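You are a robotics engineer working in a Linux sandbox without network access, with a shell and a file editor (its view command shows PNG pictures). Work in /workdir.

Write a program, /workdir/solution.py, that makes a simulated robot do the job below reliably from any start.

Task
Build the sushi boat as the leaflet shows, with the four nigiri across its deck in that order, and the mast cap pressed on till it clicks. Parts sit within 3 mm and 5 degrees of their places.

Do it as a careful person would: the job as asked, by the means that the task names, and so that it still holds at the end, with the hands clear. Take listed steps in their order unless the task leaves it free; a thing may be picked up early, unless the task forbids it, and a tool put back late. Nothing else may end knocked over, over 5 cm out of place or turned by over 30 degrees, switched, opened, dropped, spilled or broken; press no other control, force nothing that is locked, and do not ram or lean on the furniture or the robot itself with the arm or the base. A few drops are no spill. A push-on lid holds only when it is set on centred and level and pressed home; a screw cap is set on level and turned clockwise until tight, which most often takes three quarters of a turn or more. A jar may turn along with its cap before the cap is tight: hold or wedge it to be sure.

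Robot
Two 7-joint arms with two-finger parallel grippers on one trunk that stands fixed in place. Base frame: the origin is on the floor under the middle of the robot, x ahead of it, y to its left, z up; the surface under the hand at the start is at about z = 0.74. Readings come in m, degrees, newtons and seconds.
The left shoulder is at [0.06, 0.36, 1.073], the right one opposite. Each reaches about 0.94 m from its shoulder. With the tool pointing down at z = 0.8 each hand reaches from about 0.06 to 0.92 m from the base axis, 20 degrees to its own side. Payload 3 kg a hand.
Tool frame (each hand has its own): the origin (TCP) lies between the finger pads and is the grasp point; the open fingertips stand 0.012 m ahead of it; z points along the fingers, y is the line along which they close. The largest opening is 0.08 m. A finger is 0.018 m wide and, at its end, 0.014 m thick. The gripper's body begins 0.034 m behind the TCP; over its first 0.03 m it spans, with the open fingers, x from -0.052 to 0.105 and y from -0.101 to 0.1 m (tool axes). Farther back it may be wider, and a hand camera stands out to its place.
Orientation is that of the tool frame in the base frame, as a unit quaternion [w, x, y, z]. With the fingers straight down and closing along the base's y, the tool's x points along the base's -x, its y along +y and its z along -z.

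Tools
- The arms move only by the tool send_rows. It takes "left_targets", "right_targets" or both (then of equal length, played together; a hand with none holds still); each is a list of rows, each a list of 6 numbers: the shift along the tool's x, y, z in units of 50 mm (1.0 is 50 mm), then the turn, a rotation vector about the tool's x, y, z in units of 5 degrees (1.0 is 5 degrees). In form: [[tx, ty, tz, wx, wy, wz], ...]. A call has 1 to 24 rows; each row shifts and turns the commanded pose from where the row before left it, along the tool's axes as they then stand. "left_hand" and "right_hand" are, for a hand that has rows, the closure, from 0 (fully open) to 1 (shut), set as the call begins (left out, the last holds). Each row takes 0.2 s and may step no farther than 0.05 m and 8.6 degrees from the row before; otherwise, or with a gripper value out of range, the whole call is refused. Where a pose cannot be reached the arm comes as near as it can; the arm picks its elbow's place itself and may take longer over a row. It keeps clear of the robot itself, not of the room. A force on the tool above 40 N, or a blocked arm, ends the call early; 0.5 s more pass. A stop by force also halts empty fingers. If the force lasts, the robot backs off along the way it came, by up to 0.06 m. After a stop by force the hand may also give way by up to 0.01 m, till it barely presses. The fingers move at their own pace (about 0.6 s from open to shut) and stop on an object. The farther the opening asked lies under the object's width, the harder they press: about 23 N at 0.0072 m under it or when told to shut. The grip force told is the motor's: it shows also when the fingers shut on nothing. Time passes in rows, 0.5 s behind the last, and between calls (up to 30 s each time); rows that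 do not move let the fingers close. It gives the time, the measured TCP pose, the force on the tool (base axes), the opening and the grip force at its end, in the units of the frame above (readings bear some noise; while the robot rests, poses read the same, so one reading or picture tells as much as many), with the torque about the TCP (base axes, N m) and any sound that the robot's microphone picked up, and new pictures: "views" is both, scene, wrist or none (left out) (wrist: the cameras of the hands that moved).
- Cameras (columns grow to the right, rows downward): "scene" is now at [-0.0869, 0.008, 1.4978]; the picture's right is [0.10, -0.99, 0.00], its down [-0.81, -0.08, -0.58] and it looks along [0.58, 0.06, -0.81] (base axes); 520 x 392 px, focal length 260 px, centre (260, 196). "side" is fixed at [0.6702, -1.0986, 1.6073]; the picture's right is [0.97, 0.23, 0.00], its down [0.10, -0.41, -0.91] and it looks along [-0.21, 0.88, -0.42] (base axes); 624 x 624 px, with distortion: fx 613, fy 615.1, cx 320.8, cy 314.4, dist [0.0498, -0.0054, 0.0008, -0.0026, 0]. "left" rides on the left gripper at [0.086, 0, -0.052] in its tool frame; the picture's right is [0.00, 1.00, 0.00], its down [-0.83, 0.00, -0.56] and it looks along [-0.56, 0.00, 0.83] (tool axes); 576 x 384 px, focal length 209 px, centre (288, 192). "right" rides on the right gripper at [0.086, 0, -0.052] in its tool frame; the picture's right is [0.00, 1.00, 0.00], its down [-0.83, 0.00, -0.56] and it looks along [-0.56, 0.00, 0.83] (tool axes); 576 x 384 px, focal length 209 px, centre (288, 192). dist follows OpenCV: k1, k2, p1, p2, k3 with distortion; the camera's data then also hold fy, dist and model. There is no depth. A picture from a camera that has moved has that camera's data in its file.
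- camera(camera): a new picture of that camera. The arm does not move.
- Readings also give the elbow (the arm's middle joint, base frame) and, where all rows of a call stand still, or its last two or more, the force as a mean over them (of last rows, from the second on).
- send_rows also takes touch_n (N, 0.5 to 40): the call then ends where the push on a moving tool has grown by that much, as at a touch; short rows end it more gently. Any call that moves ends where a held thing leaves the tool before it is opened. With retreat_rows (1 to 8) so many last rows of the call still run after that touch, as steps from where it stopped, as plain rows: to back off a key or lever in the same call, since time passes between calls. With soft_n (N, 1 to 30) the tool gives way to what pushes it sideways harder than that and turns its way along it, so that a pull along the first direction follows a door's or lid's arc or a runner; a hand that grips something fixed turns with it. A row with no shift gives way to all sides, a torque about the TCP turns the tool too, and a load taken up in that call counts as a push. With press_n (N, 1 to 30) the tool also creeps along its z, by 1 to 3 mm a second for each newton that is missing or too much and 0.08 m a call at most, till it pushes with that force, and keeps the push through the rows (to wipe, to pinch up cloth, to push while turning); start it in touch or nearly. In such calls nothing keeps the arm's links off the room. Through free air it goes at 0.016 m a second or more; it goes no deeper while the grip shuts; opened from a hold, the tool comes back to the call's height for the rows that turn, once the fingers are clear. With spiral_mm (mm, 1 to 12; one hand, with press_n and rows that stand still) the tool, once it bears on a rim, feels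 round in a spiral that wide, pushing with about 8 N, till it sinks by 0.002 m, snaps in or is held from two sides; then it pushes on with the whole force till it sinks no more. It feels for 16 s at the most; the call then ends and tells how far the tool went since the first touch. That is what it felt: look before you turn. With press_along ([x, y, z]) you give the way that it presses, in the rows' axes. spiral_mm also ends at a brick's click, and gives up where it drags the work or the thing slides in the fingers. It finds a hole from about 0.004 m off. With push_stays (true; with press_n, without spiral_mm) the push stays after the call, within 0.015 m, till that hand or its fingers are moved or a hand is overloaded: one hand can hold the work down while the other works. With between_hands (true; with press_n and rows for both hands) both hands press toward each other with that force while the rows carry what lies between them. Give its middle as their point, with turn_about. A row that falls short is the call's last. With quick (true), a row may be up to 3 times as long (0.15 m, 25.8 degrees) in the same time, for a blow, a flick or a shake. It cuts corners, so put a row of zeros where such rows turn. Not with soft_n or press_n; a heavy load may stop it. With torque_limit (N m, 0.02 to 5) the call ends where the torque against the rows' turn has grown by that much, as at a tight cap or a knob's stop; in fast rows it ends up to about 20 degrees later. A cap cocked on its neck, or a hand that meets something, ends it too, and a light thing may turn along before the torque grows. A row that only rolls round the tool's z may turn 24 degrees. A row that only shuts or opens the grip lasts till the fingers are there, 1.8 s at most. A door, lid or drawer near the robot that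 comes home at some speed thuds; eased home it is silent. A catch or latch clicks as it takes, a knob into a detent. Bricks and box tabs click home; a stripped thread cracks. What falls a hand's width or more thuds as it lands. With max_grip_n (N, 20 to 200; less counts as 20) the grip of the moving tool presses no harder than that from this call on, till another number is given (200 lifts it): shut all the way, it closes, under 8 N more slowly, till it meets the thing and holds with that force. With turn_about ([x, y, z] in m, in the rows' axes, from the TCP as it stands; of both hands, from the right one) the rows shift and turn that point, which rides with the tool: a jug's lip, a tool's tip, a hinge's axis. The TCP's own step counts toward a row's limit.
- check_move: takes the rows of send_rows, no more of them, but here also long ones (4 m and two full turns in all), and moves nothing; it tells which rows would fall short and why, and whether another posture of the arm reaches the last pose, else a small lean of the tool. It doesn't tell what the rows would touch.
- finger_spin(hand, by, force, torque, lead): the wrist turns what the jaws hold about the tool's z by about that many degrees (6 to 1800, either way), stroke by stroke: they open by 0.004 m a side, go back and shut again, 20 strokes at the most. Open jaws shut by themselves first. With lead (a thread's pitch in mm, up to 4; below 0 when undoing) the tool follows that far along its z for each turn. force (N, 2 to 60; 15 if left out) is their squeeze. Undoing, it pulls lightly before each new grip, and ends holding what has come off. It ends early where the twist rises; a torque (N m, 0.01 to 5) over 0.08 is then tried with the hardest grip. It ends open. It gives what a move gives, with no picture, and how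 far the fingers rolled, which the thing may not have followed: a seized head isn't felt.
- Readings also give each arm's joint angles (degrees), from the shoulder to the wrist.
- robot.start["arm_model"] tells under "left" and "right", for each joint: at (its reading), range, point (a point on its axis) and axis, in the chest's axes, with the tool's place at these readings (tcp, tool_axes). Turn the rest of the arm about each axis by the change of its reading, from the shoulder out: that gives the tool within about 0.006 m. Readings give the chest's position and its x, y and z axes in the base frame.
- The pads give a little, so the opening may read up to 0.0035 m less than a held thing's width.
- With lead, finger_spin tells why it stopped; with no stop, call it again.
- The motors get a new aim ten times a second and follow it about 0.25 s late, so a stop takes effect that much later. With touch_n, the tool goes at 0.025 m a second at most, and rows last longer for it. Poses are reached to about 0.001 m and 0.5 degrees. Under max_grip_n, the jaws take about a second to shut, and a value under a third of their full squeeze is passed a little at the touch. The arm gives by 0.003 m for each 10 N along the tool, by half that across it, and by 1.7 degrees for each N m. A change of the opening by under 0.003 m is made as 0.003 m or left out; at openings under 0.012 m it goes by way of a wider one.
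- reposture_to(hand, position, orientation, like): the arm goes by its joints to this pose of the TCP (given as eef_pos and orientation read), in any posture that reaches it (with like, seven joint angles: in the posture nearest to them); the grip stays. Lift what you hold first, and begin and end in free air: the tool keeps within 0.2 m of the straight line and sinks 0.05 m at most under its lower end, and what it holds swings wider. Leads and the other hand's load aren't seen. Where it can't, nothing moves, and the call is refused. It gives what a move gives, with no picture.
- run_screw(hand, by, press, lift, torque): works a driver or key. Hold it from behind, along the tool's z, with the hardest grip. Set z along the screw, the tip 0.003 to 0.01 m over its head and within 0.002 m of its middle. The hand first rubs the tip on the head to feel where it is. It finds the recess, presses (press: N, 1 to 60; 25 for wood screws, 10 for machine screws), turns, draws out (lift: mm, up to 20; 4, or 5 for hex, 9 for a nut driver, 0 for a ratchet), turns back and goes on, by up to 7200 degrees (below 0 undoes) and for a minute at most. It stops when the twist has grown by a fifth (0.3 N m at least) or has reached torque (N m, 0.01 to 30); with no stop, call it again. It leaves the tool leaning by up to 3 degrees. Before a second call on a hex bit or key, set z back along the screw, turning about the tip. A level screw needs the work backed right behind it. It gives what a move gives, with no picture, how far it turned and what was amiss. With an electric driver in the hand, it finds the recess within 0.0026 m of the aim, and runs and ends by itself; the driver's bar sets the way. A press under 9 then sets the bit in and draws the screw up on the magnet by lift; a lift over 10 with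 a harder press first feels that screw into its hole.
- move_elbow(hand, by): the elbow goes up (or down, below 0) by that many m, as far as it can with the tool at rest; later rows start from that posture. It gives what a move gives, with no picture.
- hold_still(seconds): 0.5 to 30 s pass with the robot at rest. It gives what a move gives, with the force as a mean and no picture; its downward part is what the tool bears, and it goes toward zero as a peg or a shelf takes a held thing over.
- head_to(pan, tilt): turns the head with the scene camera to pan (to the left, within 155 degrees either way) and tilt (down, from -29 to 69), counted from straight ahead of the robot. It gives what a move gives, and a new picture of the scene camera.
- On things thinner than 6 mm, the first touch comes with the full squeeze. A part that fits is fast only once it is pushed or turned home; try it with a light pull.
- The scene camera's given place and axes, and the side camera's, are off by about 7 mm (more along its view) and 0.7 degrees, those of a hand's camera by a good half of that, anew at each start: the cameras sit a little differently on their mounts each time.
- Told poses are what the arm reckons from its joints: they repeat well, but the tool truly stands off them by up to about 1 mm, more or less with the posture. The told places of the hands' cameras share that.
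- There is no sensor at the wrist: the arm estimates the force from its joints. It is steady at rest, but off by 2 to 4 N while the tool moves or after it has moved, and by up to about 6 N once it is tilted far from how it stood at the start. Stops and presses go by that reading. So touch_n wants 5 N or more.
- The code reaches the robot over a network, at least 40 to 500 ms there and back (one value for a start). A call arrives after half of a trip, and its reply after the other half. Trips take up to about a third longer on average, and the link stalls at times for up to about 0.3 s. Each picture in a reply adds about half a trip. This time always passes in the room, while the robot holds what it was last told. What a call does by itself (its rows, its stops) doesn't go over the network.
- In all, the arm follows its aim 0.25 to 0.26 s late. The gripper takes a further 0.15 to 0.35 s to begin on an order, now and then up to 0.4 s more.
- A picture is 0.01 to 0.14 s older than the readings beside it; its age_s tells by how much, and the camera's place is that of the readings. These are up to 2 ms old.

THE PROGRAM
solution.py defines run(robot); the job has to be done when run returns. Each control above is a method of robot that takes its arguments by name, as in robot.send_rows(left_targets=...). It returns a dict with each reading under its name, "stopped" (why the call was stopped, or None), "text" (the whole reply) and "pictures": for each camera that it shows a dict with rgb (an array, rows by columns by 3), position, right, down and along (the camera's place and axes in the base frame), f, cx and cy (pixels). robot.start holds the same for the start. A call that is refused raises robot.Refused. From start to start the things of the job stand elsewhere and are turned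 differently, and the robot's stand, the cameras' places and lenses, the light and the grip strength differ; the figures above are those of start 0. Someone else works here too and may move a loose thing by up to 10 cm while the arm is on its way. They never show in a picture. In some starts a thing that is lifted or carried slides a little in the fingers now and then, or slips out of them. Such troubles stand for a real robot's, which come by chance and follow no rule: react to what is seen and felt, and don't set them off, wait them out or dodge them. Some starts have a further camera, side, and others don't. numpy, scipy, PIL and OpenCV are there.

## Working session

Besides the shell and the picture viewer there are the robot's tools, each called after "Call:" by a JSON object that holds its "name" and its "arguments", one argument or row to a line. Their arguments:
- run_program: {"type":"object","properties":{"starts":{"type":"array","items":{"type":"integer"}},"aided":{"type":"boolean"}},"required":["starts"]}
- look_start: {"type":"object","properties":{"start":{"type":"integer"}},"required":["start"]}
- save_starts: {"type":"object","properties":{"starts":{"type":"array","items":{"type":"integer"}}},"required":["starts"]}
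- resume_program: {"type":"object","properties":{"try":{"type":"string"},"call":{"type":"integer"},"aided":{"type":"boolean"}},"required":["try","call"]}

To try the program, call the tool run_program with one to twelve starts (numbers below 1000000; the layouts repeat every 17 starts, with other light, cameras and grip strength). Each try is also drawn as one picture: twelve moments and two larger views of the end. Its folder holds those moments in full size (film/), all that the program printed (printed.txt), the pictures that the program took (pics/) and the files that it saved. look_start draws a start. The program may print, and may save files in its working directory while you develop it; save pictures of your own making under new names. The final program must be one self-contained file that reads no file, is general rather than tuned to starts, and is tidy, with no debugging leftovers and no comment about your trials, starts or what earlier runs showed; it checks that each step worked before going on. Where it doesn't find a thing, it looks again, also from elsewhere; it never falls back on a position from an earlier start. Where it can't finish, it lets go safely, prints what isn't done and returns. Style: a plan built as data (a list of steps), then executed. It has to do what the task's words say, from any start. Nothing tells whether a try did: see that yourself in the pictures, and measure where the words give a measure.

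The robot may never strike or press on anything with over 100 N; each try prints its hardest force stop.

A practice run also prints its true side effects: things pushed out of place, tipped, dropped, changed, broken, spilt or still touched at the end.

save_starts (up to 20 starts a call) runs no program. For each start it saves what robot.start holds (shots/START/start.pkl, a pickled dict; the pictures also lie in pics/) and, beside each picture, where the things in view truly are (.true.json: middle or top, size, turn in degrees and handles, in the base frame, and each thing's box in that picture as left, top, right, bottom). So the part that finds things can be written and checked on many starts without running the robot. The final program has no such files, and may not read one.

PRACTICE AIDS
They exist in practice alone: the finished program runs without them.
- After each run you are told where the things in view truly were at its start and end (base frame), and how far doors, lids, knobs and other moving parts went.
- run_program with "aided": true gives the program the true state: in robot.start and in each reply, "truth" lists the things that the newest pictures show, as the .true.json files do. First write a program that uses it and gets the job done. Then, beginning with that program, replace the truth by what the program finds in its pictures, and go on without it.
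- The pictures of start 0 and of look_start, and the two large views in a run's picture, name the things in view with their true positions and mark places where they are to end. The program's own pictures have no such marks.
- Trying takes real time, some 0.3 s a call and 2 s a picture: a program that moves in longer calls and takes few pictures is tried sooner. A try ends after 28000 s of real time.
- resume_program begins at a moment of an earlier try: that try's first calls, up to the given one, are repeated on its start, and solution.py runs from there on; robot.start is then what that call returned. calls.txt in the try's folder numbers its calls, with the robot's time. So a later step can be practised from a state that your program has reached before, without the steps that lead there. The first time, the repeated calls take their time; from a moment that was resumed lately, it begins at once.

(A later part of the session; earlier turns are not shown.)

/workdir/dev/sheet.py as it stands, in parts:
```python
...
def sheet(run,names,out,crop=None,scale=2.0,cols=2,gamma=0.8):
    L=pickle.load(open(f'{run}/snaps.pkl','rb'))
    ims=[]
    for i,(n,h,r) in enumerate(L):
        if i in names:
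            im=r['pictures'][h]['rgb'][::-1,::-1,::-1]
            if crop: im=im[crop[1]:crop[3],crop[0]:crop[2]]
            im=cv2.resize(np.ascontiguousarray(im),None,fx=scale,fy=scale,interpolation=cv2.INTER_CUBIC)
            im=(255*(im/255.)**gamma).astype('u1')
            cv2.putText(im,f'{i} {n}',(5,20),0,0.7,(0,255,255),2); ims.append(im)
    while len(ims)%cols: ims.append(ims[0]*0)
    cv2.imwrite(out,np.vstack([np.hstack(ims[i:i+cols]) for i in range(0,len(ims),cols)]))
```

View /workdir/v/a.png

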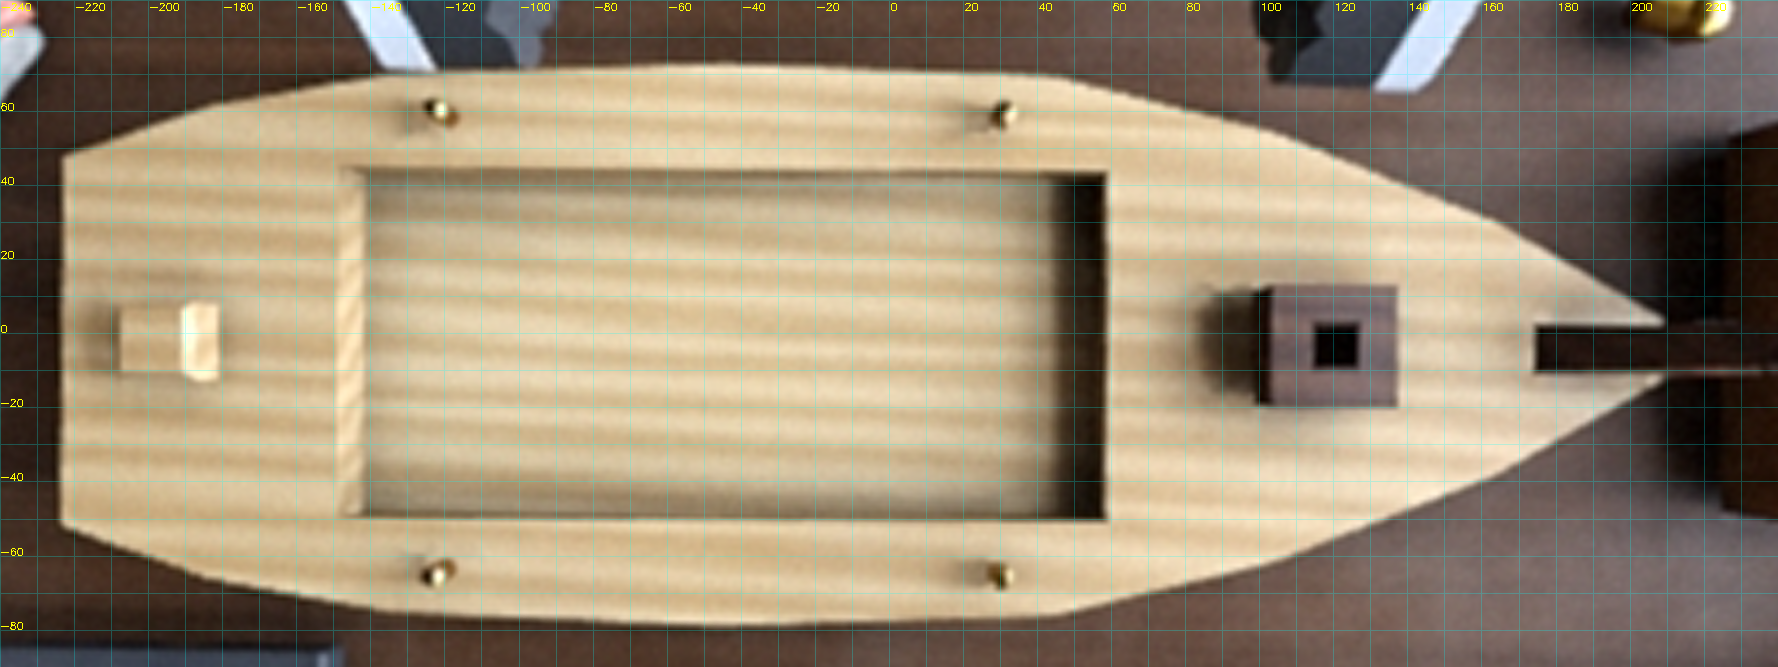

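```bash
mkdir -p /workdir/src && cd /workdir && cat > src/a_base.py <<'EOF'
import itertools
from dataclasses import dataclass, field

import cv2
import numpy as np
from scipy.spatial import ConvexHull
from scipy.spatial.transform import Rotation

MM = 0.001
DEG = np.pi / 180
TABLE = 0.74
UP = np.array([0.0, 0.0, 1.0])


# ---------------------------------------------------------------- poses (4 x 4 matrices)

def shift(x=0.0, y=0.0, z=0.0):
    pose = np.eye(4)
    pose[:3, 3] = x, y, z
    return pose


def turn(axis, degrees):
    pose = np.eye(4)
    pose[:3, :3] = Rotation.from_euler(axis, degrees, degrees=True).as_matrix()
    return pose


def inverse(pose):
    result = np.eye(4)
    result[:3, :3] = pose[:3, :3].T
    result[:3, 3] = -pose[:3, :3].T @ pose[:3, 3]
    return result


def apply(pose, points):
    return np.asarray(points) @ pose[:3, :3].T + pose[:3, 3]


def from_vector(vector):
    """The pose given by a shift and a rotation vector."""
    pose = shift(*vector[:3])
    pose[:3, :3] = Rotation.from_rotvec(vector[3:]).as_matrix()
    return pose


def to_vector(pose):
    return np.r_[pose[:3, 3], Rotation.from_matrix(pose[:3, :3]).as_rotvec()]


def between(start, end, fraction):
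    return start @ from_vector(fraction * to_vector(inverse(start) @ end))


def apart(first, second):
    """Distance (m) and angle (degrees) between two poses."""
    vector = to_vector(inverse(first) @ second)
    return np.linalg.norm(vector[:3]), np.linalg.norm(vector[3:]) / DEG


def raised(pose, height):
    return shift(z=height) @ pose


def yaw_of(pose):
    return np.arctan2(pose[1, 0], pose[0, 0]) / DEG


def unit(vectors):
    vectors = np.asarray(vectors, float)
    return vectors / np.maximum(np.linalg.norm(vectors, axis=-1, keepdims=True), 1e-12)


POINT_DOWN = turn('y', 180)
EOF
cat > src/d_chain.py <<'EOF'


# ---------------------------------------------------------------- kinematics

class Chain:
    """Forward and inverse kinematics of one arm, for many postures at once."""

    def __init__(self, model, chest):
        self.zero = np.array(model['at']) * DEG
        self.low, self.high = np.array(model['range']).T * DEG
        self.points = apply(chest, model['point'])
        self.axes = unit(np.array(model['axis']) @ chest[:3, :3].T)
        tool = shift(*model['tcp'])
        tool[:3, :3] = Rotation.from_matrix(np.array(model['tool_axes']).T).as_matrix()
        self.tool = chest @ tool
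        self.cross = np.array([np.cross(np.eye(3), axis) for axis in self.axes])

    def forward(self, joints):
        """Tool poses, and the points and axes of the joints."""
        angles = np.atleast_2d(joints) - self.zero
        count = len(angles)
        frame = np.tile(np.eye(4), (count, 1, 1))
        step = frame.copy()
        points, axes = np.empty((count, 7, 3)), np.empty((count, 7, 3))
        sines, versines = np.sin(angles), 1 - np.cos(angles)
        for j, (point, axis, cross) in enumerate(zip(self.points, self.axes, self.cross)):
            points[:, j] = frame[:, :3, :3] @ point + frame[:, :3, 3]
            axes[:, j] = frame[:, :3, :3] @ axis
            step[:, :3, :3] = (np.eye(3) + sines[:, j, None, None] * cross
                               + versines[:, j, None, None] * (cross @ cross))
            step[:, :3, 3] = point - step[:, :3, :3] @ point
            frame = frame @ step
        return frame @ self.tool, points, axes

    def solve(self, targets, seeds, relax=0.3, rounds=40):
        """Postures near the seeds that reach the targets, and whether they do."""
        joints = np.array(seeds, float)
        for i in range(rounds + 1):
            tools, points, axes = self.forward(joints)
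            twist = Rotation.from_matrix(targets[:, :3, :3] @ tools[:, :3, :3].transpose(0, 2, 1))
            error = np.c_[targets[:, :3, 3] - tools[:, :3, 3], 0.3 * twist.as_rotvec()]
            if i == rounds:
                break
            levers = np.cross(axes, tools[:, None, :3, 3] - points)
            jacobian = np.concatenate([levers, 0.3 * axes], axis=2).transpose(0, 2, 1)
            wish = -relax * self.strain_slope(joints) * (i < rounds - 10)
            error = error - (jacobian @ wish[..., None])[..., 0]
            square = jacobian @ jacobian.transpose(0, 2, 1) + 2e-4 * np.eye(6)
            step = wish + (jacobian.transpose(0, 2, 1) @ np.linalg.solve(square, error[..., None]))[..., 0]
            step /= np.maximum(1, np.abs(step).max(axis=1, keepdims=True) / 0.35)
            joints = np.clip(joints + step, self.low + 4 * DEG, self.high - 4 * DEG)
        return joints, np.linalg.norm(error, axis=1) < 0.5 * MM

    def excess(self, joints):
        """How far each joint is inside the last part of its range (signed)."""
        margin = np.array([30, 20, 30, 25, 30, 25, 30]) * DEG
        low = self.low + margin + np.array([0, 0, 0, 20, 0, 20, 0]) * DEG
        return joints - np.clip(joints, low, self.high - margin)

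    def strain_slope(self, joints):
        slope = self.excess(joints)
        slope[:, 2] += 0.4 * joints[:, 2]
        return slope

    def strain(self, joints):
        """A cost that is low with the elbow up and all joints well inside their ranges."""
        return 6 * (self.excess(joints) ** 2).sum(axis=1) + 0.4 * joints[:, 2] ** 2 + 0.1 * joints[:, 4] ** 2

    def postures(self, targets):
        """The easiest posture for each target and its strain (inf where there is none)."""
        targets = np.array(targets)
        reach = targets[:, :3, 3] - self.points[0]
        bearing = np.arctan2(reach[:, 1], reach[:, 0])
        seeds = np.tile(np.array([0, 20, 0, 115, 0, 50, 0]) * DEG, (3, len(targets), 1))
        seeds[..., 0] = bearing * self.axes[0, 2]
        seeds[..., 6] = np.array([[-150], [-45], [60]]) * DEG
        joints, reached = self.solve(np.tile(targets, (3, 1, 1)), seeds.reshape(-1, 7))
        strain = np.where(reached, self.strain(joints), np.inf).reshape(3, -1)
        best = strain.argmin(axis=0), np.arange(len(targets))
        return joints.reshape(3, -1, 7)[best], strain[best]
EOF
cat > dev/xlib2.py <<'EOF'

import pickle
CAM0=shift(0.086,0,-0.052); CAM0[:3,:3]=np.array([[0,1,0],[-0.827,0,-0.562],[-0.562,0,0.827]]).T
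CAM0[:3,:3]=Rotation.from_matrix(CAM0[:3,:3]).as_matrix()
def tp(x,y,z,yaw=0,pitch=0,roll=0): return shift(x,y,z)@turn('z',yaw)@turn('y',-pitch)@turn('x',roll)@POINT_DOWN
class X:
    def __init__(s,robot):
        s.r=robot; s.last=robot.start; s.log=[]
        ch=shift(*robot.start['chest position'])
        s.ch={h:Chain(robot.start['arm_model'][h],ch) for h in ('left','right')}
        s.cmd={h:s.pose(h) for h in s.ch}
    def pose(s,h):
        q=s.last[h+'_orientation']; T=shift(*s.last[h+'_eef_pos']); T[:3,:3]=Rotation.from_quat([q[1],q[2],q[3],q[0]]).as_matrix(); return T
    def rep(s,h,T):
        q,c=s.ch[h].postures([T])
        if not np.isfinite(c[0]): print('no ik'); return False
        qt=Rotation.from_matrix(T[:3,:3]).as_quat()
        try: s.last=s.r.reposture_to(hand=h,position=T[:3,3].tolist(),orientation=[float(qt[3]),*map(float,qt[:3])],like=(q[0]/DEG).tolist())
        except s.r.Refused as e: print('refused',e); return False
        s.cmd[h]=T
        print('rep',h,np.round(T[:3,3],3),np.round(to_vector(inverse(T)@s.pose(h))/[MM,MM,MM,DEG,DEG,DEG],1),np.round(s.last[h+'_joint angles']-q[0]/DEG),s.last['stopped'],s.last['time_s'])
        return True
    def move(s,h,T,step=0.04,tn=8,grip=None,rest=0,**kw):
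        d,a=apart(s.cmd[h],T); n=int(max(1,np.ceil(d/step),np.ceil(a/tn)))
        P=[between(s.cmd[h],T,i/n) for i in range(n+1)]
        rows=[(to_vector(inverse(a)@b)/np.array([.05]*3+[5*DEG]*3)).tolist() for a,b in zip(P,P[1:])]+[[0]*6]*rest
        if grip is not None: kw[h+'_hand']=float(np.clip(1-grip/0.08,0,1))
        for i in range(0,len(rows),24):
            s.last=s.r.send_rows(**{h+'_targets':rows[i:i+24]},**kw)
            if s.last['stopped']: break
        s.cmd[h]=s.pose(h) if s.last['stopped'] else T
        print('move',h,np.round(T[:3,3],4),np.round((s.pose(h)-T)[:3,3]/MM,1),round(apart(T,s.pose(h))[1],2),'F',s.last[h+'_contact_force'],'gap',s.last[h+'_finger_gap'],s.last[h+'_finger_force'],s.last['stopped'],s.last['time_s'],s.last.get('sound',''))
        return s.last
    def grip(s,h,gap,n=4,**kw): return s.move(h,s.cmd[h],grip=gap,rest=n,**kw)
    def snap(s,h,name):
        r=s.r.camera(camera=h); s.last=r
        s.log.append((name,h,r)); pickle.dump(s.log,open('snaps.pkl','wb')); return r
    def vp(s,target,dist,yaw,elev,roll=0):
        T=tp(0,0,0,yaw,55.8-elev,roll); C=T@CAM0
        return shift(*(np.array(target)-C[:3,2]*dist-C[:3,3]))@T
    def hop(s,h,T,lift):
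        a=s.cmd[h]
        if lift is None: return s.rep(h,T)
        if not np.isfinite(s.ch[h].postures([T])[1][0]): print('no ik'); return False
        if a[2,3]<lift: s.move(h,raised(a,lift-a[2,3]))
        if not s.rep(h,raised(T,max(0,lift-T[2,3]))): return False
        s.move(h,T,rest=2); return True
    def look(s,h,target,dist,yaw,elev,name,lift=None):
        if s.hop(h,s.vp(target,dist,yaw,elev),lift): return s.snap(h,name)
def TR(robot,name,k=0):
    return [t for t in robot.start['truth'] if t['name']==name][k]
EOF
cat > dev/e4.py <<'EOF'
def run(robot):
    x=X(robot)
    def C(n,k=0): return np.array(TR(robot,n,k)['centre'])
    H=C('boat hull'); H[2]=0.79
    for h,sg in (('left',1),('right',-1)):
        o='right' if h=='left' else 'left'
        x.rep(o,tp(0.35,-sg*0.55,1.08))
        x.rep(h,tp(0.5,sg*0.1,1.05))
        for dy,d,yaw,el in ((0,0.27,0,80),(0,0.25,0,50),(0.08*sg,0.22,-60*sg,60),(0.1*sg,0.22,-90*sg,70),(0,0.24,50*sg,65),(0.05*sg,0.24,-150*sg,70),
                            (-0.17,0.14,0,56),(-0.05,0.14,0,56),(0.07,0.14,0,56),(0.17,0.14,0,56),(-0.12,0.14,0,85),(0.15,0.14,0,85),(0.15*sg,0.16,-90*sg,45),(-0.1,0.17,0,35),(0.12,0.17,0,35)):
            x.look(h,H+[0,dy,0],d,yaw,el,f'hull_{dy}_{yaw}_{el}',lift=0.93)
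        x.hop(h,tp(H[0]-0.01,H[1]+0.04,0.81),0.93)
        for g in (0.08,0.05,0.025,0.0):
            x.grip(h,g); x.snap(h,f'finger_{g}')
        x.grip(h,0.08)
        if h=='left':
            for n in ('boat cabin','cabin roof','prawn nigiri','omelette nigiri'):
                y0=(TR(robot,n)['yaw']+45)%90-45
                for yaw,el,d in ((y0,45,0.14),(y0-90,45,0.14),(y0+90,60,0.13),(y0-45,35,0.16),(y0-180,70,0.13),(0,88,0.12)):
                    x.look(h,C(n),d,yaw,el,f'{n}_{yaw}_{el}',lift=0.88)
            L=C('sushi boat leaflet')
        else:
            for n,k,views in (('bamboo deck',0,((0,56,0.16),(0,85,0.16),(90,50,0.2),(40,45,0.18),(0,38,0.17))),
                              ('boat railing',0,((0,56,0.13),(0,85,0.13),(80,60,0.18),(-30,50,0.16))),
                              ('mast cap',0,((0,56,0.12),(0,85,0.11),(-29,50,0.12),(-29,75,0.11)))):
                for yaw,el,d in views:
                    x.look(h,C(n,k),d,yaw,el,f'{n}_{yaw}_{el}',lift=1.0)
            M=C('boat mast'); S=C('boat sail')
            for tg,d,yaw,el in ((M+[0,0,0.06],0.14,0,40),(M+[0,0,0.02],0.2,0,25),(M+[0,0,0.04],0.17,60,40),(M+[0,0,0.04],0.17,-60,40),(M+[0,0,0.09],0.12,0,56),(S+[0,0,0.04],0.2,0,80),(S+[0,0,0.04],0.2,-70,60),(S+[0,0,0.04],0.2,90,60),(S+[0,0,0.04],0.22,170,70)):
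                x.look(h,tg,d,yaw,el,f'stand_{yaw}_{el}',lift=1.03)
        x.move(h,raised(x.cmd[h],1.05-x.cmd[h][2,3]))
EOF
cat src/a_base.py src/d_chain.py dev/xlib2.py dev/e4.py > solution.py; python3 -c "
import pickle,time,solution as s,numpy as np
st=pickle.load(open('shots/2/start.pkl','rb'))
ch=s.Chain(st['arm_model']['right'],s.shift(*st['chest position']))
print(ch.forward(np.array(st['right_joint angles'])*s.DEG)[0].round(3))
t=time.time();q,c=ch.postures([s.tp(0.6,0,0.85,y,p) for y in range(-180,180,30) for p in (0,)]);print(time.time()-t)
print(np.c_[q/s.DEG,c*100].round())
"
```

```text
[[[-1.     0.     0.     0.591]
  [ 0.     1.     0.    -0.156]
  [-0.     0.    -1.     1.062]
  [ 0.     0.     0.     1.   ]]]
0.012945413589477539
[[  34.   34.   -0.  105.    0.   42. -146.    0.]
 [  33.   34.    1.  105.   -1.   42. -176.    0.]
 [  14.   36.   22.  104.  -19.   43. -195.   52.]
 [  58.   37.  -27.  104.   23.   44.  109.   87.]
 [  40.   34.   -7.  105.    6.   42.   90.    1.]
 [  34.   34.   -0.  105.    0.   42.   64.    0.]
 [  33.   34.    1.  105.   -1.   42.   34.    0.]
 [  36.   34.   -2.  105.    2.   42.    3.    0.]
 [  34.   34.   -1.  105.    1.   42.  -27.    0.]
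 [  33.   34.    0.  105.   -0.   42.  -56.    0.]
 [  32.   34.    2.  105.   -1.   42.  -85.    0.]
 [  35.   34.   -1.  105.    1.   42. -117.    0.]]
```

Call:
{"name": "run_program", "arguments": {
  "starts": [2],
  "aided": true
}}

```text
start 2: the program ran to its end; ended at 403 s after 281 calls; force stops 0; side effects: none; picture: runs/006_start2/film.png
truly, at the start (base frame, m): boat hull middle [0.605, 0.024, 0.782], turned -90.0 degrees; bamboo deck middle [0.458, -0.065, 0.754], turned -90.0 degrees; boat cabin middle [0.571, 0.301, 0.763], turned 154.0 degrees; cabin roof middle [0.597, 0.471, 0.756], turned 114.0 degrees; boat railing middle [0.376, -0.298, 0.752], turned 92.0 degrees; boat railing middle [0.482, -0.296, 0.752], turned 82.0 degrees; boat mast middle [0.575, -0.335, 0.834], turned -90.0 degrees; boat sail middle [0.66, -0.297, 0.809], turned -90.0 degrees; tuna nigiri middle [0.641, 0.39, 0.753], turned 1.0 degrees; omelette nigiri middle [0.393, 0.44, 0.753], turned -70.0 degrees; prawn nigiri middle [0.393, 0.254, 0.753], turned 176.0 degrees; mackerel nigiri middle [0.664, 0.3, 0.753], turned -16.0 degrees; mast cap middle [0.765, -0.254, 0.749], turned 61.0 degrees; sushi slate middle [0.46, 0.3, 0.746], turned -90.0 degrees; sushi boat leaflet middle [0.897, 0.031, 0.873], turned -95.0 degrees
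truly, at the end (base frame, m): boat hull middle [0.605, 0.024, 0.782], turned -90.0 degrees; bamboo deck middle [0.458, -0.065, 0.754], turned -90.0 degrees; boat cabin middle [0.571, 0.301, 0.763], turned 154.0 degrees; cabin roof middle [0.597, 0.471, 0.756], turned 114.0 degrees; boat railing middle [0.376, -0.298, 0.752], turned 92.0 degrees; boat railing middle [0.482, -0.296, 0.752], turned 82.0 degrees; boat mast middle [0.575, -0.335, 0.834], turned -90.0 degrees; boat sail middle [0.66, -0.297, 0.809], turned -90.0 degrees; tuna nigiri middle [0.641, 0.39, 0.753], turned 1.0 degrees; omelette nigiri middle [0.393, 0.44, 0.753], turned -70.0 degrees; prawn nigiri middle [0.393, 0.254, 0.753], turned 176.0 degrees; mackerel nigiri middle [0.664, 0.3, 0.753], turned -16.0 degrees; mast cap middle [0.765, -0.254, 0.749], turned 61.0 degrees; sushi slate middle [0.46, 0.3, 0.746], turned -90.0 degrees
3 ] [ 0.2 -0.4 -0.5  0.1 -0.1  0.1] [-1. -0.  1.  0.  1. -0. -0.] None 359.9
move right [ 0.4942 -0.335   0.9379] [ 0.2 -0.4 -0.4] 0.13 F [0.6, -0.3, 1.7] gap 0.0796 0.1 None 361.5 
move right [ 0.4942 -0.335   1.03  ] [-0.3  0.6  0.2] 0.13 F [0.6, -0.2, 0.3] gap 0.0796 0.0 None 362.9 
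rep right [ 0.558 -0.364  1.03 ] [ 0.  -0.   0.3 -0.1  0.1 -0.2] [ 2.  0. -1.  0. -0. -0.  0.] None 365.9
move right [ 0.5583 -0.3639  0.9567] [ 0.1  0.4 -0.1] 0.14 F [-0.1, -1.1, 0.9] gap 0.0796 0.1 None 367.2 
move right [ 0.5583 -0.3639  1.03  ] [-0.1 -0.   0.1] 0.18 F [0.0, -0.2, 0.4] gap 0.0796 0.1 None 368.4 
rep right [ 0.558 -0.306  1.03 ] [-0.4 -0.2 -0.2  0.1  0.1  0.2] [-0.  0. -0. -0.  0.  0.  0.] None 373.0
move right [ 0.5583 -0.3061  0.9567] [-0.   0.2  0.1] 0.17 F [-0.2, -1.2, 0.6] gap 0.0796 0.0 None 374.4 
move right [ 0.5583 -0.3061  1.03  ] [-0.  -0.5 -0.4] 0.26 F [0.3, 0.0, -0.6] gap 0.0796 0.1 None 375.6 
rep right [ 0.594 -0.335  1.03 ] [ 0.1 -0.4 -0.4  0.   0.3  0. ] [ 6.  0. -6. -0.  0.  0. -0.] None 378.2
move right [ 0.5937 -0.335   0.9712] [-0.  -0.2  0.1] 0.28 F [-0.2, 0.4, 0.6] gap 0.0796 0.1 None 379.6 
move right [ 0.5937 -0.335   1.03  ] [-0.2 -0.1  0.3] 0.14 F [0.4, -0.4, -1.7] gap 0.0796 0.0 None 380.8 
rep right [ 0.682 -0.297  1.03 ] [-0.3  0.4  0.4  0.1 -0.2  0.1] [ 1. -0. -1.  0.  0. -0. -0.] None 383.0
move right [ 0.6824 -0.297   0.9633] [-0.2 -0.1 -0.2] 0.17 F [-0.2, -0.8, -0.2] gap 0.0796 0.1 None 384.4 
move right [ 0.6824 -0.297   1.03  ] [-0.2  0.3  0. ] 0.18 F [0.6, 0.1, 0.0] gap 0.0796 0.1 None 385.6 
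rep right [ 0.654 -0.28   1.03 ] [ 0.3  0.5  0.1  0.1 -0.3  0.1] [ 4.  0. -4.  0.  1. -0. -0.] None 388.0
move right [ 0.6538 -0.2801  0.964 ] [-0.  -0.4 -0.2] 0.26 F [1.0, -1.2, 1.0] gap 0.0796 0.0 None 389.4 
move right [ 0.6538 -0.2801  1.03  ] [-0.3 -0.1  0.3] 0.17 F [0.0, -0.1, -2.0] gap 0.0796 0.1 None 390.6 
rep right [ 0.66  -0.315  1.03 ] [-0.6  0.1 -0.   0.1  0.1 -0.1] [-1. -0.  1.  0. -0. -0.  0.] None 395.0
move right [ 0.66  -0.315  0.964] [ 0.  -0.1  0.1] 0.17 F [-0.9, -0.6, 1.2] gap 0.0796 0.1 None 396.4 
move right [ 0.66  -0.315  1.03 ] [ 0.  -0.3 -0.3] 0.15 F [-0.4, 0.4, 0.6] gap 0.0796 0.0 None 397.6 
rep right [ 0.665 -0.298  1.03 ] [ 0.2 -0.4 -0.4 -0.1  0.1 -0.1] [-2.  0.  3. -0. -1. -0.  1.] None 400.2
move right [ 0.6646 -0.2978  0.9842] [ 0.4  0.2 -0. ] 0.19 F [1.1, -1.4, 1.6] gap 0.0796 0.0 None 401.6 
move right [ 0.6646 -0.2978  1.05  ] [ 0.2  0.8 -0.3] 0.16 F [0.6, -0.5, -0.3] gap 0.0796 0.0 None 402.8
```

```bash
cd /workdir && sed -i 's/from scipy.spatial import ConvexHull$/from scipy.spatial import ConvexHull, cKDTree/' src/a_base.py && cat > src/b_shape.py <<'EOF'


# ---------------------------------------------------------------- shapes (unions of convex solids)

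class Solid:
    """A convex solid, given by its corners in mm. A smooth one shows only its outline."""

    def __init__(self, corners, colour=None, smooth=False, drawn=True):
        self.corners = np.array(corners, float) * MM
        self.colour, self.smooth, self.drawn = colour, smooth, drawn
        hull = ConvexHull(self.corners)
        planes = hull.equations
        first = np.unique(np.round(planes * [1, 1, 1, 100], 4), axis=0, return_index=True)[1]
        self.planes = planes[first]
        self.middle = (self.corners.min(axis=0) + self.corners.max(axis=0)) / 2
        self.radius = np.linalg.norm(self.corners - self.middle, axis=1).max()
        self.edges = []
        for face, neighbours in enumerate(hull.neighbors):
            for k, other in enumerate(neighbours):
                if other > face and planes[face, :3] @ planes[other, :3] < 0.9995:
                    start, end = np.delete(hull.simplices[face], k)
                    self.edges.append((start, end, planes[face, :3], planes[other, :3]))

    def depth(self, points):
        """The distance of points outside the solid (a lower bound), negative inside."""
        return (points @ self.planes[:, :3].T + self.planes[:, 3]).max(axis=-1)

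    def hides(self, points, eye):
        """Which of the lines from the points to the eye pass through the solid."""
        hidden = np.zeros(len(points), bool)
        rays = unit(eye - points)
        near = np.linalg.norm(np.cross(self.middle - eye, rays), axis=1) < self.radius
        start = points[near] @ self.planes[:, :3].T + self.planes[:, 3] + 0.05 * MM
        end = self.planes[:, :3] @ eye + self.planes[:, 3]
        crossing = start / np.where(np.abs(start - end) < 1e-12, 1e-12, start - end)
        enter = np.where(start > end, crossing, 0).max(axis=1, initial=0)
        leave = np.where(start <= end, crossing, 1).min(axis=1, initial=1)
        hidden[near] = (enter < leave) & ~((start > 0) & (end > 0)).any(axis=1)
        return hidden


def ring(half_x, half_y, z, x=0.0, y=0.0):
    return [(x + i * half_x, y + j * half_y, z) for i in (-1, 1) for j in (-1, 1)]


def block(half_x, half_y, bottom, top, x=0.0, y=0.0):
    return ring(half_x, half_y, bottom, x, y) + ring(half_x, half_y, top, x, y)


def lathe(profile, x=0.0, y=0.0, sides=16):
    angles = np.arange(sides) * 2 * np.pi / sides
    return [(x + r * np.cos(a), y + r * np.sin(a), z) for r, z in profile for a in angles]


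class Shape:
    """Solids, with points along their edges (to fit to pictures) and on their faces."""

    def __init__(self, solids, lines=(), step=2.0):
        self.solids = solids
        self.corners = np.vstack([solid.corners for solid in solids])
        self.middle = (self.corners.min(axis=0) + self.corners.max(axis=0)) / 2
        self.radius = np.linalg.norm(self.corners - self.middle, axis=1).max()
        edges = [(solid.corners[i], solid.corners[j], left, right, solid.smooth, False)
                 for solid in solids if solid.drawn for i, j, left, right in solid.edges]
        edges += [(np.array(start) * MM, np.array(end) * MM, UP, UP, False, True) for start, end in lines]
        rows = []
        for number, (start, end, left, right, smooth, painted) in enumerate(edges):
            count = max(1, int(np.linalg.norm(end - start) / (step * MM)))
            rounded = smooth and left @ right > 0.72
            for fraction in (np.arange(count) + 0.5) / count:
                rows.append([*(start + fraction * (end - start)), *unit(end - start), *left, *right,
                             rounded, painted, number])
        rows = np.array(rows).reshape(-1, 15)
        rows = rows[(rows[:, 13] > 0) | self.is_edge(rows[:, :3], rows[:, 3:6], rows[:, 6:9])]
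        self.points, self.tangents, self.left, self.right = (rows[:, k:k + 3] for k in (0, 3, 6, 9))
        self.rounded, self.edge_numbers = rows[:, 12] > 0, rows[:, 14]

    def depth(self, points):
        return np.min([solid.depth(points) for solid in self.solids], axis=0)

    def is_edge(self, points, tangents, normals):
        """False where an edge of one solid is buried in another or flush with it."""
        angles = (np.arange(48) + 0.5) * np.pi / 24
        circle = (normals[:, None] * np.cos(angles)[:, None]
                  + np.cross(tangents, normals)[:, None] * np.sin(angles)[:, None])
        filled = (self.depth(points[:, None] + 0.2 * MM * circle) < 1e-9).sum(axis=1)
        return (filled != 24) & (filled < 44)

    def hides(self, points, eye):
        hidden = np.zeros(len(points), bool)
        near = np.linalg.norm(np.cross(self.middle - eye, unit(eye - points)), axis=1) < self.radius
        if near.any():
            hidden[near] = np.any([solid.hides(points[near], eye) for solid in self.solids], axis=0)
        return hidden

    def facing(self, eye):
        """Which edge points can show as an edge from the eye."""
        rays = eye - self.points
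        left, right = (self.left * rays).sum(axis=1) > 0, (self.right * rays).sum(axis=1) > 0
        return np.where(self.rounded, left != right, left | right | (self.left == self.right).all(axis=1))
EOF
cat > src/c_edges.py <<'EOF'


# ---------------------------------------------------------------- fitting edges to pictures

def sample(image, pixels):
    """The image at sub-pixel places (an array whose last axis is column, row)."""
    flat = pixels.reshape(-1, 2).astype(np.float32)
    padded = np.vstack([flat, np.zeros((-len(flat) % 1000 + 1000, 2), np.float32)]).reshape(-1, 1000, 2)
    values = cv2.remap(image, padded[..., 0], padded[..., 1], cv2.INTER_LINEAR, borderMode=cv2.BORDER_REPLICATE)
    return values.reshape(-1, *image.shape[2:])[:len(flat)].reshape(*pixels.shape[:-1], *image.shape[2:])


class Lens:
    def __init__(self, picture):
        self.focal = picture['f']
        self.centre = np.array([picture['cx'], picture['cy']]) - 0.5
        self.size = np.array(picture['rgb'].shape[1::-1])

    def project(self, points):
        """Pixels of points that are given in the camera's frame."""
        return self.centre + self.focal * points[..., :2] / np.maximum(points[..., 2:], 1e-3)

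    def covers(self, points, border=4):
        pixels = self.project(points)
        return (points[..., 2] > 0.02) & ((pixels > border) & (pixels < self.size - 1 - border)).all(axis=-1)


def visible_edges(shape, pose, lens, others):
    """Indices of the edge points in view. All poses are in the camera's frame."""
    eye = inverse(pose)[:3, 3]
    index = np.flatnonzero(shape.facing(eye) & lens.covers(apply(pose, shape.points)))
    index = index[~shape.hides(shape.points[index], eye)]
    for other, other_pose in others:
        back = inverse(other_pose)
        index = index[~other.hides(apply(back @ pose, shape.points[index]), back[:3, 3])]
    return index


def edge_normals(points, tangents, lens):
    pixels = lens.project(points)
    along = unit(lens.project(points + 1e-4 * tangents) - pixels)
    return pixels, np.c_[-along[:, 1], along[:, 0]]


def crowded(pixels, normals, numbers):
    """Which edge points have another edge running so close by that the two blur together."""
    result = np.zeros(len(pixels), bool)
    first, second = cKDTree(pixels).query_pairs(4.0, output_type='ndarray').T
    across = np.abs(((pixels[first] - pixels[second]) * normals[first]).sum(axis=1))
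    close = ((numbers[first] != numbers[second]) & (across > 0.35) & (across < 2.6)
             & (np.abs((normals[first] * normals[second]).sum(axis=1)) > 0.9))
    result[first[close]] = result[second[close]] = True
    return result


def find_edges(image, pixels, normals, reach):
    """The offset along each normal to the likeliest edge within reach, and its contrast."""
    offsets = np.arange(-reach - 1.5, reach + 1.6, 0.5)
    along = np.c_[normals[:, 1], -normals[:, 0]]
    places = (pixels[:, None, None] + offsets[None, :, None, None] * normals[:, None, None]
              + np.array([-1.2, 0, 1.2])[None, None, :, None] * along[:, None, None])
    profile = sample(image, places).mean(axis=2)
    slope = np.linalg.norm(profile[:, 3:] - profile[:, :-3], axis=2)
    offsets = (offsets[3:] + offsets[:-3])[1:-1] / 2
    before, middle, after = slope[:, :-2], slope[:, 1:-1], slope[:, 2:]
    peaks = np.where((middle >= before) & (middle > after), middle, 0)
    best = np.arange(len(pixels)), (peaks * np.exp(-0.5 * (offsets / (0.7 * reach)) ** 2)).argmax(axis=1)
    bend = np.minimum(before[best] - 2 * middle[best] + after[best], -1e-9)
    fine = np.clip(0.25 * (before[best] - after[best]) / bend, -0.25, 0.25)
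    return offsets[best[1]] + fine, peaks[best]


def pixel_slopes(points, normals, lens):
    """How far an edge moves across itself (pixels) per shift of its points in the camera's frame."""
    sideways = (normals * points[:, :2]).sum(axis=1) / points[:, 2]
    return np.c_[normals, -sideways] * lens.focal / points[:, 2:]
EOF
cat > dev/meas.py <<'EOF'
"""dev: bundle adjustment with free shape parameters"""
import sys,pickle,time
src=''.join(open(f'/workdir/src/{f}.py').read() for f in ('a_base','b_shape','c_edges'))
exec(src)
np.set_printoptions(precision=2,suppress=True,linewidth=200)
def qpose(r,h):
    q=r[h+'_orientation']; T=shift(*r[h+'_eef_pos']); T[:3,:3]=Rotation.from_quat([q[1],q[2],q[3],q[0]]).as_matrix(); return T
def cpose(p):
    T=shift(*p['position']); T[:3,:3]=Rotation.from_matrix(np.array([p['right'],p['down'],p['along']]).T).as_matrix(); return T
class V: pass
def load(run):
    L=pickle.load(open(run+'/snaps.pkl','rb')); out=[]; told={}
    for h in ('left','right'):
        Ms=[inverse(qpose(r,h))@cpose(r['pictures'][h]) for n,hh,r in L if hh==h]
        if Ms: told[h]=Ms[0]@from_vector(np.median([to_vector(inverse(Ms[0])@m) for m in Ms],axis=0))
    for n,h,r in L:
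        v=V(); v.name=n; v.h=h; p=r['pictures'][h]; v.rgb=p['rgb']; v.im=p['rgb'].astype('f4')/255; v.lens=Lens(p)
        v.tool=cpose(p)@inverse(told[h]); v.gap=r[h+'_finger_gap']; v.q=np.array(r[h+'_joint angles']); v.d=np.eye(4); v.r=r; out.append(v)
    return out,told
def finger_occ(gap):
    g=gap*500
    S=[]
    for s in (-1,1):
        S.append(Solid([(i*11,s*(g+y),z) for i in (-1,1) for y,z in ((-1,13),(15,13),(-1,-8),(17,-8))],drawn=False))
        S.append(Solid([(i*12,s*(g+y),z) for i in (-1,1) for y,z in ((5,-8),(17,-8),(5,-36),(29,-36),(29,-22))],drawn=False))
    S.append(Solid(block(32,103,-100,-32),drawn=False))
    return Shape(S)
_fo={}
def FO(gap):
    k=round(gap,3)
    if k not in _fo: _fo[k]=finger_occ(k)
    return _fo[k]
class Par:
    """parametric shape: build(p)->(list of (corners,kw), lines)"""
    def __init__(s,build,p,step=2.0):
        s.build=build; s.p=dict(p); s.step=step; s.make()
    def make(s):
        so,li=s.build(s.p); s.shape=sh=Shape([Solid(c,**k) for c,k in so],li,s.step)
        def ends(so,li):
            E=[(np.array(c,float)[i]*MM,np.array(c,float)[j]*MM) for (c,k),S in zip(so,sh.solids) if S.drawn for i,j,_,_ in S.edges]+[(np.array(a)*MM,np.array(b)*MM) for a,b in li]
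            return np.array(E)[sh.edge_numbers.astype(int)]
        E=ends(so,li); t=(np.linalg.norm(sh.points-E[:,0],axis=1)/np.linalg.norm(E[:,1]-E[:,0],axis=1))[:,None]
        s.D={}
        for k in s.p:
            q=dict(s.p); q[k]+=1; E2=ends(*s.build(q)); s.D[k]=E2[:,0]*(1-t)+E2[:,1]*t-sh.points
def bundle(views,mount,par,pose,free,reaches=(8,6,4,3,2,2,1.5,1.5),fit_mount=False,pose_sig=(10,10,10,5,5,5),view_sig=(0.3,0.05),intool=False,others=(),verbose=True,psig=3.0,occ=True):
    hs=sorted(set(v.h for v in views)); nf=len(free); N=6+nf+6*len(hs)+6*len(views); p0=dict(par.p); pose0=pose.copy(); m0={h:mount[h].copy() for h in hs}
    sc=np.array([MM]*3+[DEG]*3)
    for it,reach in enumerate(reaches):
        A=np.zeros((N,N)); b=np.zeros(N); allr=[]
        for vi,v in enumerate(views):
            P=par(v) if callable(par) else par; sh=P.shape
            cam=mount[v.h] if intool else v.tool@v.d@mount[v.h]
            rel=inverse(cam)@pose
            oth=[(s_,inverse(cam)@p_) for s_,p_ in others]+([(FO(v.gap),inverse(mount[v.h]))] if occ else [])
            ix=visible_edges(sh,rel,v.lens,oth)
            if len(ix)<5: v.dbg=None; continue
            pts=apply(rel,sh.points[ix]); px,nm=edge_normals(pts,sh.tangents[ix]@rel[:3,:3].T,v.lens)
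            off,mag=find_edges(v.im,px,nm,reach)
            w=np.minimum(1,mag/0.12)**2*np.where(crowded(px,nm,sh.edge_numbers[ix]),0.1,1)/(1+(off/(0.3*reach))**2)**2/0.6**2
            v.dbg=(px,nm,off,w); allr.append(off[w>0.5])
            g=pixel_slopes(pts,nm,v.lens); J=np.zeros((len(ix),N))
            go=g@rel[:3,:3]; J[:,:6]=np.c_[go,np.cross(sh.points[ix],go)]*sc
            for k,key in enumerate(free): J[:,6+k]=(go*P.D[key][ix]).sum(1)
            o=6+nf+6*hs.index(v.h); J[:,o:o+6]=-np.c_[g,np.cross(pts,g)]*sc
            if not intool:
                gt=g@mount[v.h][:3,:3].T; o=6+nf+6*len(hs)+6*vi; J[:,o:o+6]=-np.c_[gt,np.cross(apply(mount[v.h],pts),gt)]*sc
            A+=J.T@(J*w[:,None]); b+=J.T@(w*off)
        sig=np.r_[pose_sig,[psig]*nf,([4]*3+[0.6]*3 if fit_mount else [1e-4]*6)*len(hs),([view_sig[0]]*3+[view_sig[1]]*3)*len(views)]
        cur=np.r_[to_vector(inverse(pose0)@pose)/sc,[par.p[k]-p0[k] for k in free],np.ravel([to_vector(inverse(m0[h])@mount[h])/sc for h in hs]),np.ravel([to_vector(v.d)/sc for v in views])]
        A+=np.diag(1/sig**2); b-=cur/sig**2
        x=np.linalg.solve(A,b); sd=np.sqrt(np.diag(np.linalg.inv(A)))
        pose=pose@from_vector(x[:6]*sc)
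        for k,key in enumerate(free): par.p[key]+=x[6+k]
        for i,h in enumerate(hs): o=6+nf+6*i; mount[h]=mount[h]@from_vector(x[o:o+6]*sc)
        for i,v in enumerate(views): o=6+nf+6*len(hs)+6*i; v.d=v.d@from_vector(x[o:o+6]*sc)
        if free: par.make()
    r=np.concatenate(allr)
    if verbose:
        print('n',len(r),'rms px %.2f'%np.sqrt((r**2).mean()),'pose',(pose[:3,3]/MM),Rotation.from_matrix(pose[:3,:3]).as_euler('ZYX',degrees=True))
        print('  '.join(f'{k}={par.p[k]:.2f}({sd[6+i]:.2f})' for i,k in enumerate(free)))
    return pose
def draw(views,out,cols=3,scale=2,size=None):
    ims=[]
    for v in views:
        if getattr(v,'dbg',None) is None: continue
        px,nm,off,w=v.dbg
        im=cv2.resize((255*(v.rgb[...,::-1]/255.)**0.8).astype('u1'),None,fx=scale,fy=scale,interpolation=cv2.INTER_CUBIC)
        for p,ww in zip(px,w): cv2.circle(im,tuple(np.round(((p+.5)*scale-.5)*8).astype(int)),7,(0,255,0) if ww>0.5 else (255,0,255),-1,cv2.LINE_AA,3)
        if size:
            c=(px.min(0)+px.max(0))/2*scale; im=cv2.getRectSubPix(im,size,(round(c[0])+.5,round(c[1])+.5))
        im=np.ascontiguousarray(im[::-1,::-1]); cv2.putText(im,v.name,(5,20),0,0.6,(0,255,255),2); ims.append(im)
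    while len(ims)%cols: ims.append(ims[0]*0)
    cv2.imwrite(out,np.vstack([np.hstack(ims[i:i+cols]) for i in range(0,len(ims),cols)]))
EOF
cat > dev/m_hull.py <<'EOF'
exec(open('/workdir/dev/meas.py').read())
def hullb(p):
    xs=[p[f'x{i}'] for i in range(8)]; ys=[p[f'y{i}'] for i in range(8)]
    out=[(x,y) for x,y in zip(xs,ys)]
    a,b,w=p['r0'],p['r1'],p['rw']; D=-p['depth']
    def slab(pts,z0,z1): return [(x,y,z) for x,y in pts for z in (z0,z1)]
    mir=lambda P:[(x,s*y) for x,y in P for s in (-1,1)]
    nd=dict(drawn=False)
    so=[(slab(mir(out),-20,D),nd),(slab(mir(out[:2]+[(a,66)]),D,0),nd),(slab(mir([(b,66)]+out[5:]),D,0),nd)]
    for s in (-1,1): so.append((slab([(a,s*w),(b,s*w),(b,s*66),(a,s*66)],D,0),nd))
    c=p['pegx']; h=p['peg']
    so.append((block(h,h,0,p['pegh1'],c)+ring(p['pegt'],p['pegt'],p['pegh'],c),{}))
    so.append((block(p['sock'],p['sock'],0,p['sockh'],p['sockx']),{}))
    for x in (p['pin0'],p['pin1']):
        for s in (-1,1): so.append((lathe([(p['pinr'],0),(p['pinr'],p['pinh']-1.2),(p['pinr']-1,p['pinh'])],x,s*p['piny']),dict(smooth=True)))
    so.append(([(x,s*6,z) for x,z in ((174,0),(204,0),(226,28),(216,35)) for s in (-1,1)],nd))
    loop=lambda P:list(zip(P,P[1:]+P[:1]))
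    li=loop([(x,y,0) for x,y in out]+[(x,-y,0) for x,y in out[::-1]])
    li+=loop([(a,w,0),(b,w,0),(b,-w,0),(a,-w,0)])+loop([(a,w,D),(b,w,D),(b,-w,D),(a,-w,D)])
    k=p['hole']; x=p['sockx']; z=p['sockh']
    li+=loop([(x-k,k,z),(x+k,k,z),(x+k,-k,z),(x-k,-k,z)])
    return so,li
P=dict(r0=-149,r1=59,rw=47,depth=10,pegx=-191,peg=10,pegt=8.5,pegh1=7,pegh=9,sock=15.5,sockh=16,sockx=113,hole=5.5,pin0=-119,pin1=29,piny=61,pinr=2.5,pinh=9)
for i,(x,y) in enumerate([(-223,50),(-184,63.5),(-137,72),(-43,76),(46,73),(104,58),(163,34),(215,3)]): P[f'x{i}']=x; P[f'y{i}']=y
if __name__=='__main__':
    views,told=load('runs/006_start2'); mount={h:m.copy() for h,m in told.items()}
    hv=[v for v in views if v.name.startswith('hull')]
    par=Par(hullb,P)
    pose=shift(0.605,0.024,0.79)@turn('z',-90)
    t=time.time()
    pose=bundle(hv,mount,par,pose,[],reaches=(12,10,8,6,4),fit_mount=True)
    free=[k for k in P if k not in ('x0',)]
    pose=bundle(hv,mount,par,pose,free,reaches=(4,4,3,3,2,2,1.5,1.5),fit_mount=True)
    print(time.time()-t)
    for h in mount: print(h,to_vector(inverse(told[h])@mount[h])/np.array([MM]*3+[DEG]*3), mount[h][:3,3]/MM)
    for v in hv: print(v.h,v.name,to_vector(v.d)/np.array([MM]*3+[DEG]*3))
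    pickle.dump((mount,par.p,pose),open('dev/hull_fit.pkl','wb'))
    draw([hv[i] for i in (0,6,9,12,-1,-2)],'v/a.png',cols=2,scale=1.7)
EOF
python3 dev/m_hull.py
```

```text
Traceback (most recent call last):
  File "/workdir/dev/m_hull.py", line 26, in <module>
    views,told=load('runs/006_start2'); mount={h:m.copy() for h,m in told.items()}
               ~~~~^^^^^^^^^^^^^^^^^^^
  File "<string>", line 14, in load
  File "<string>", line 7, in qpose
KeyError: 'left_orientation'
```

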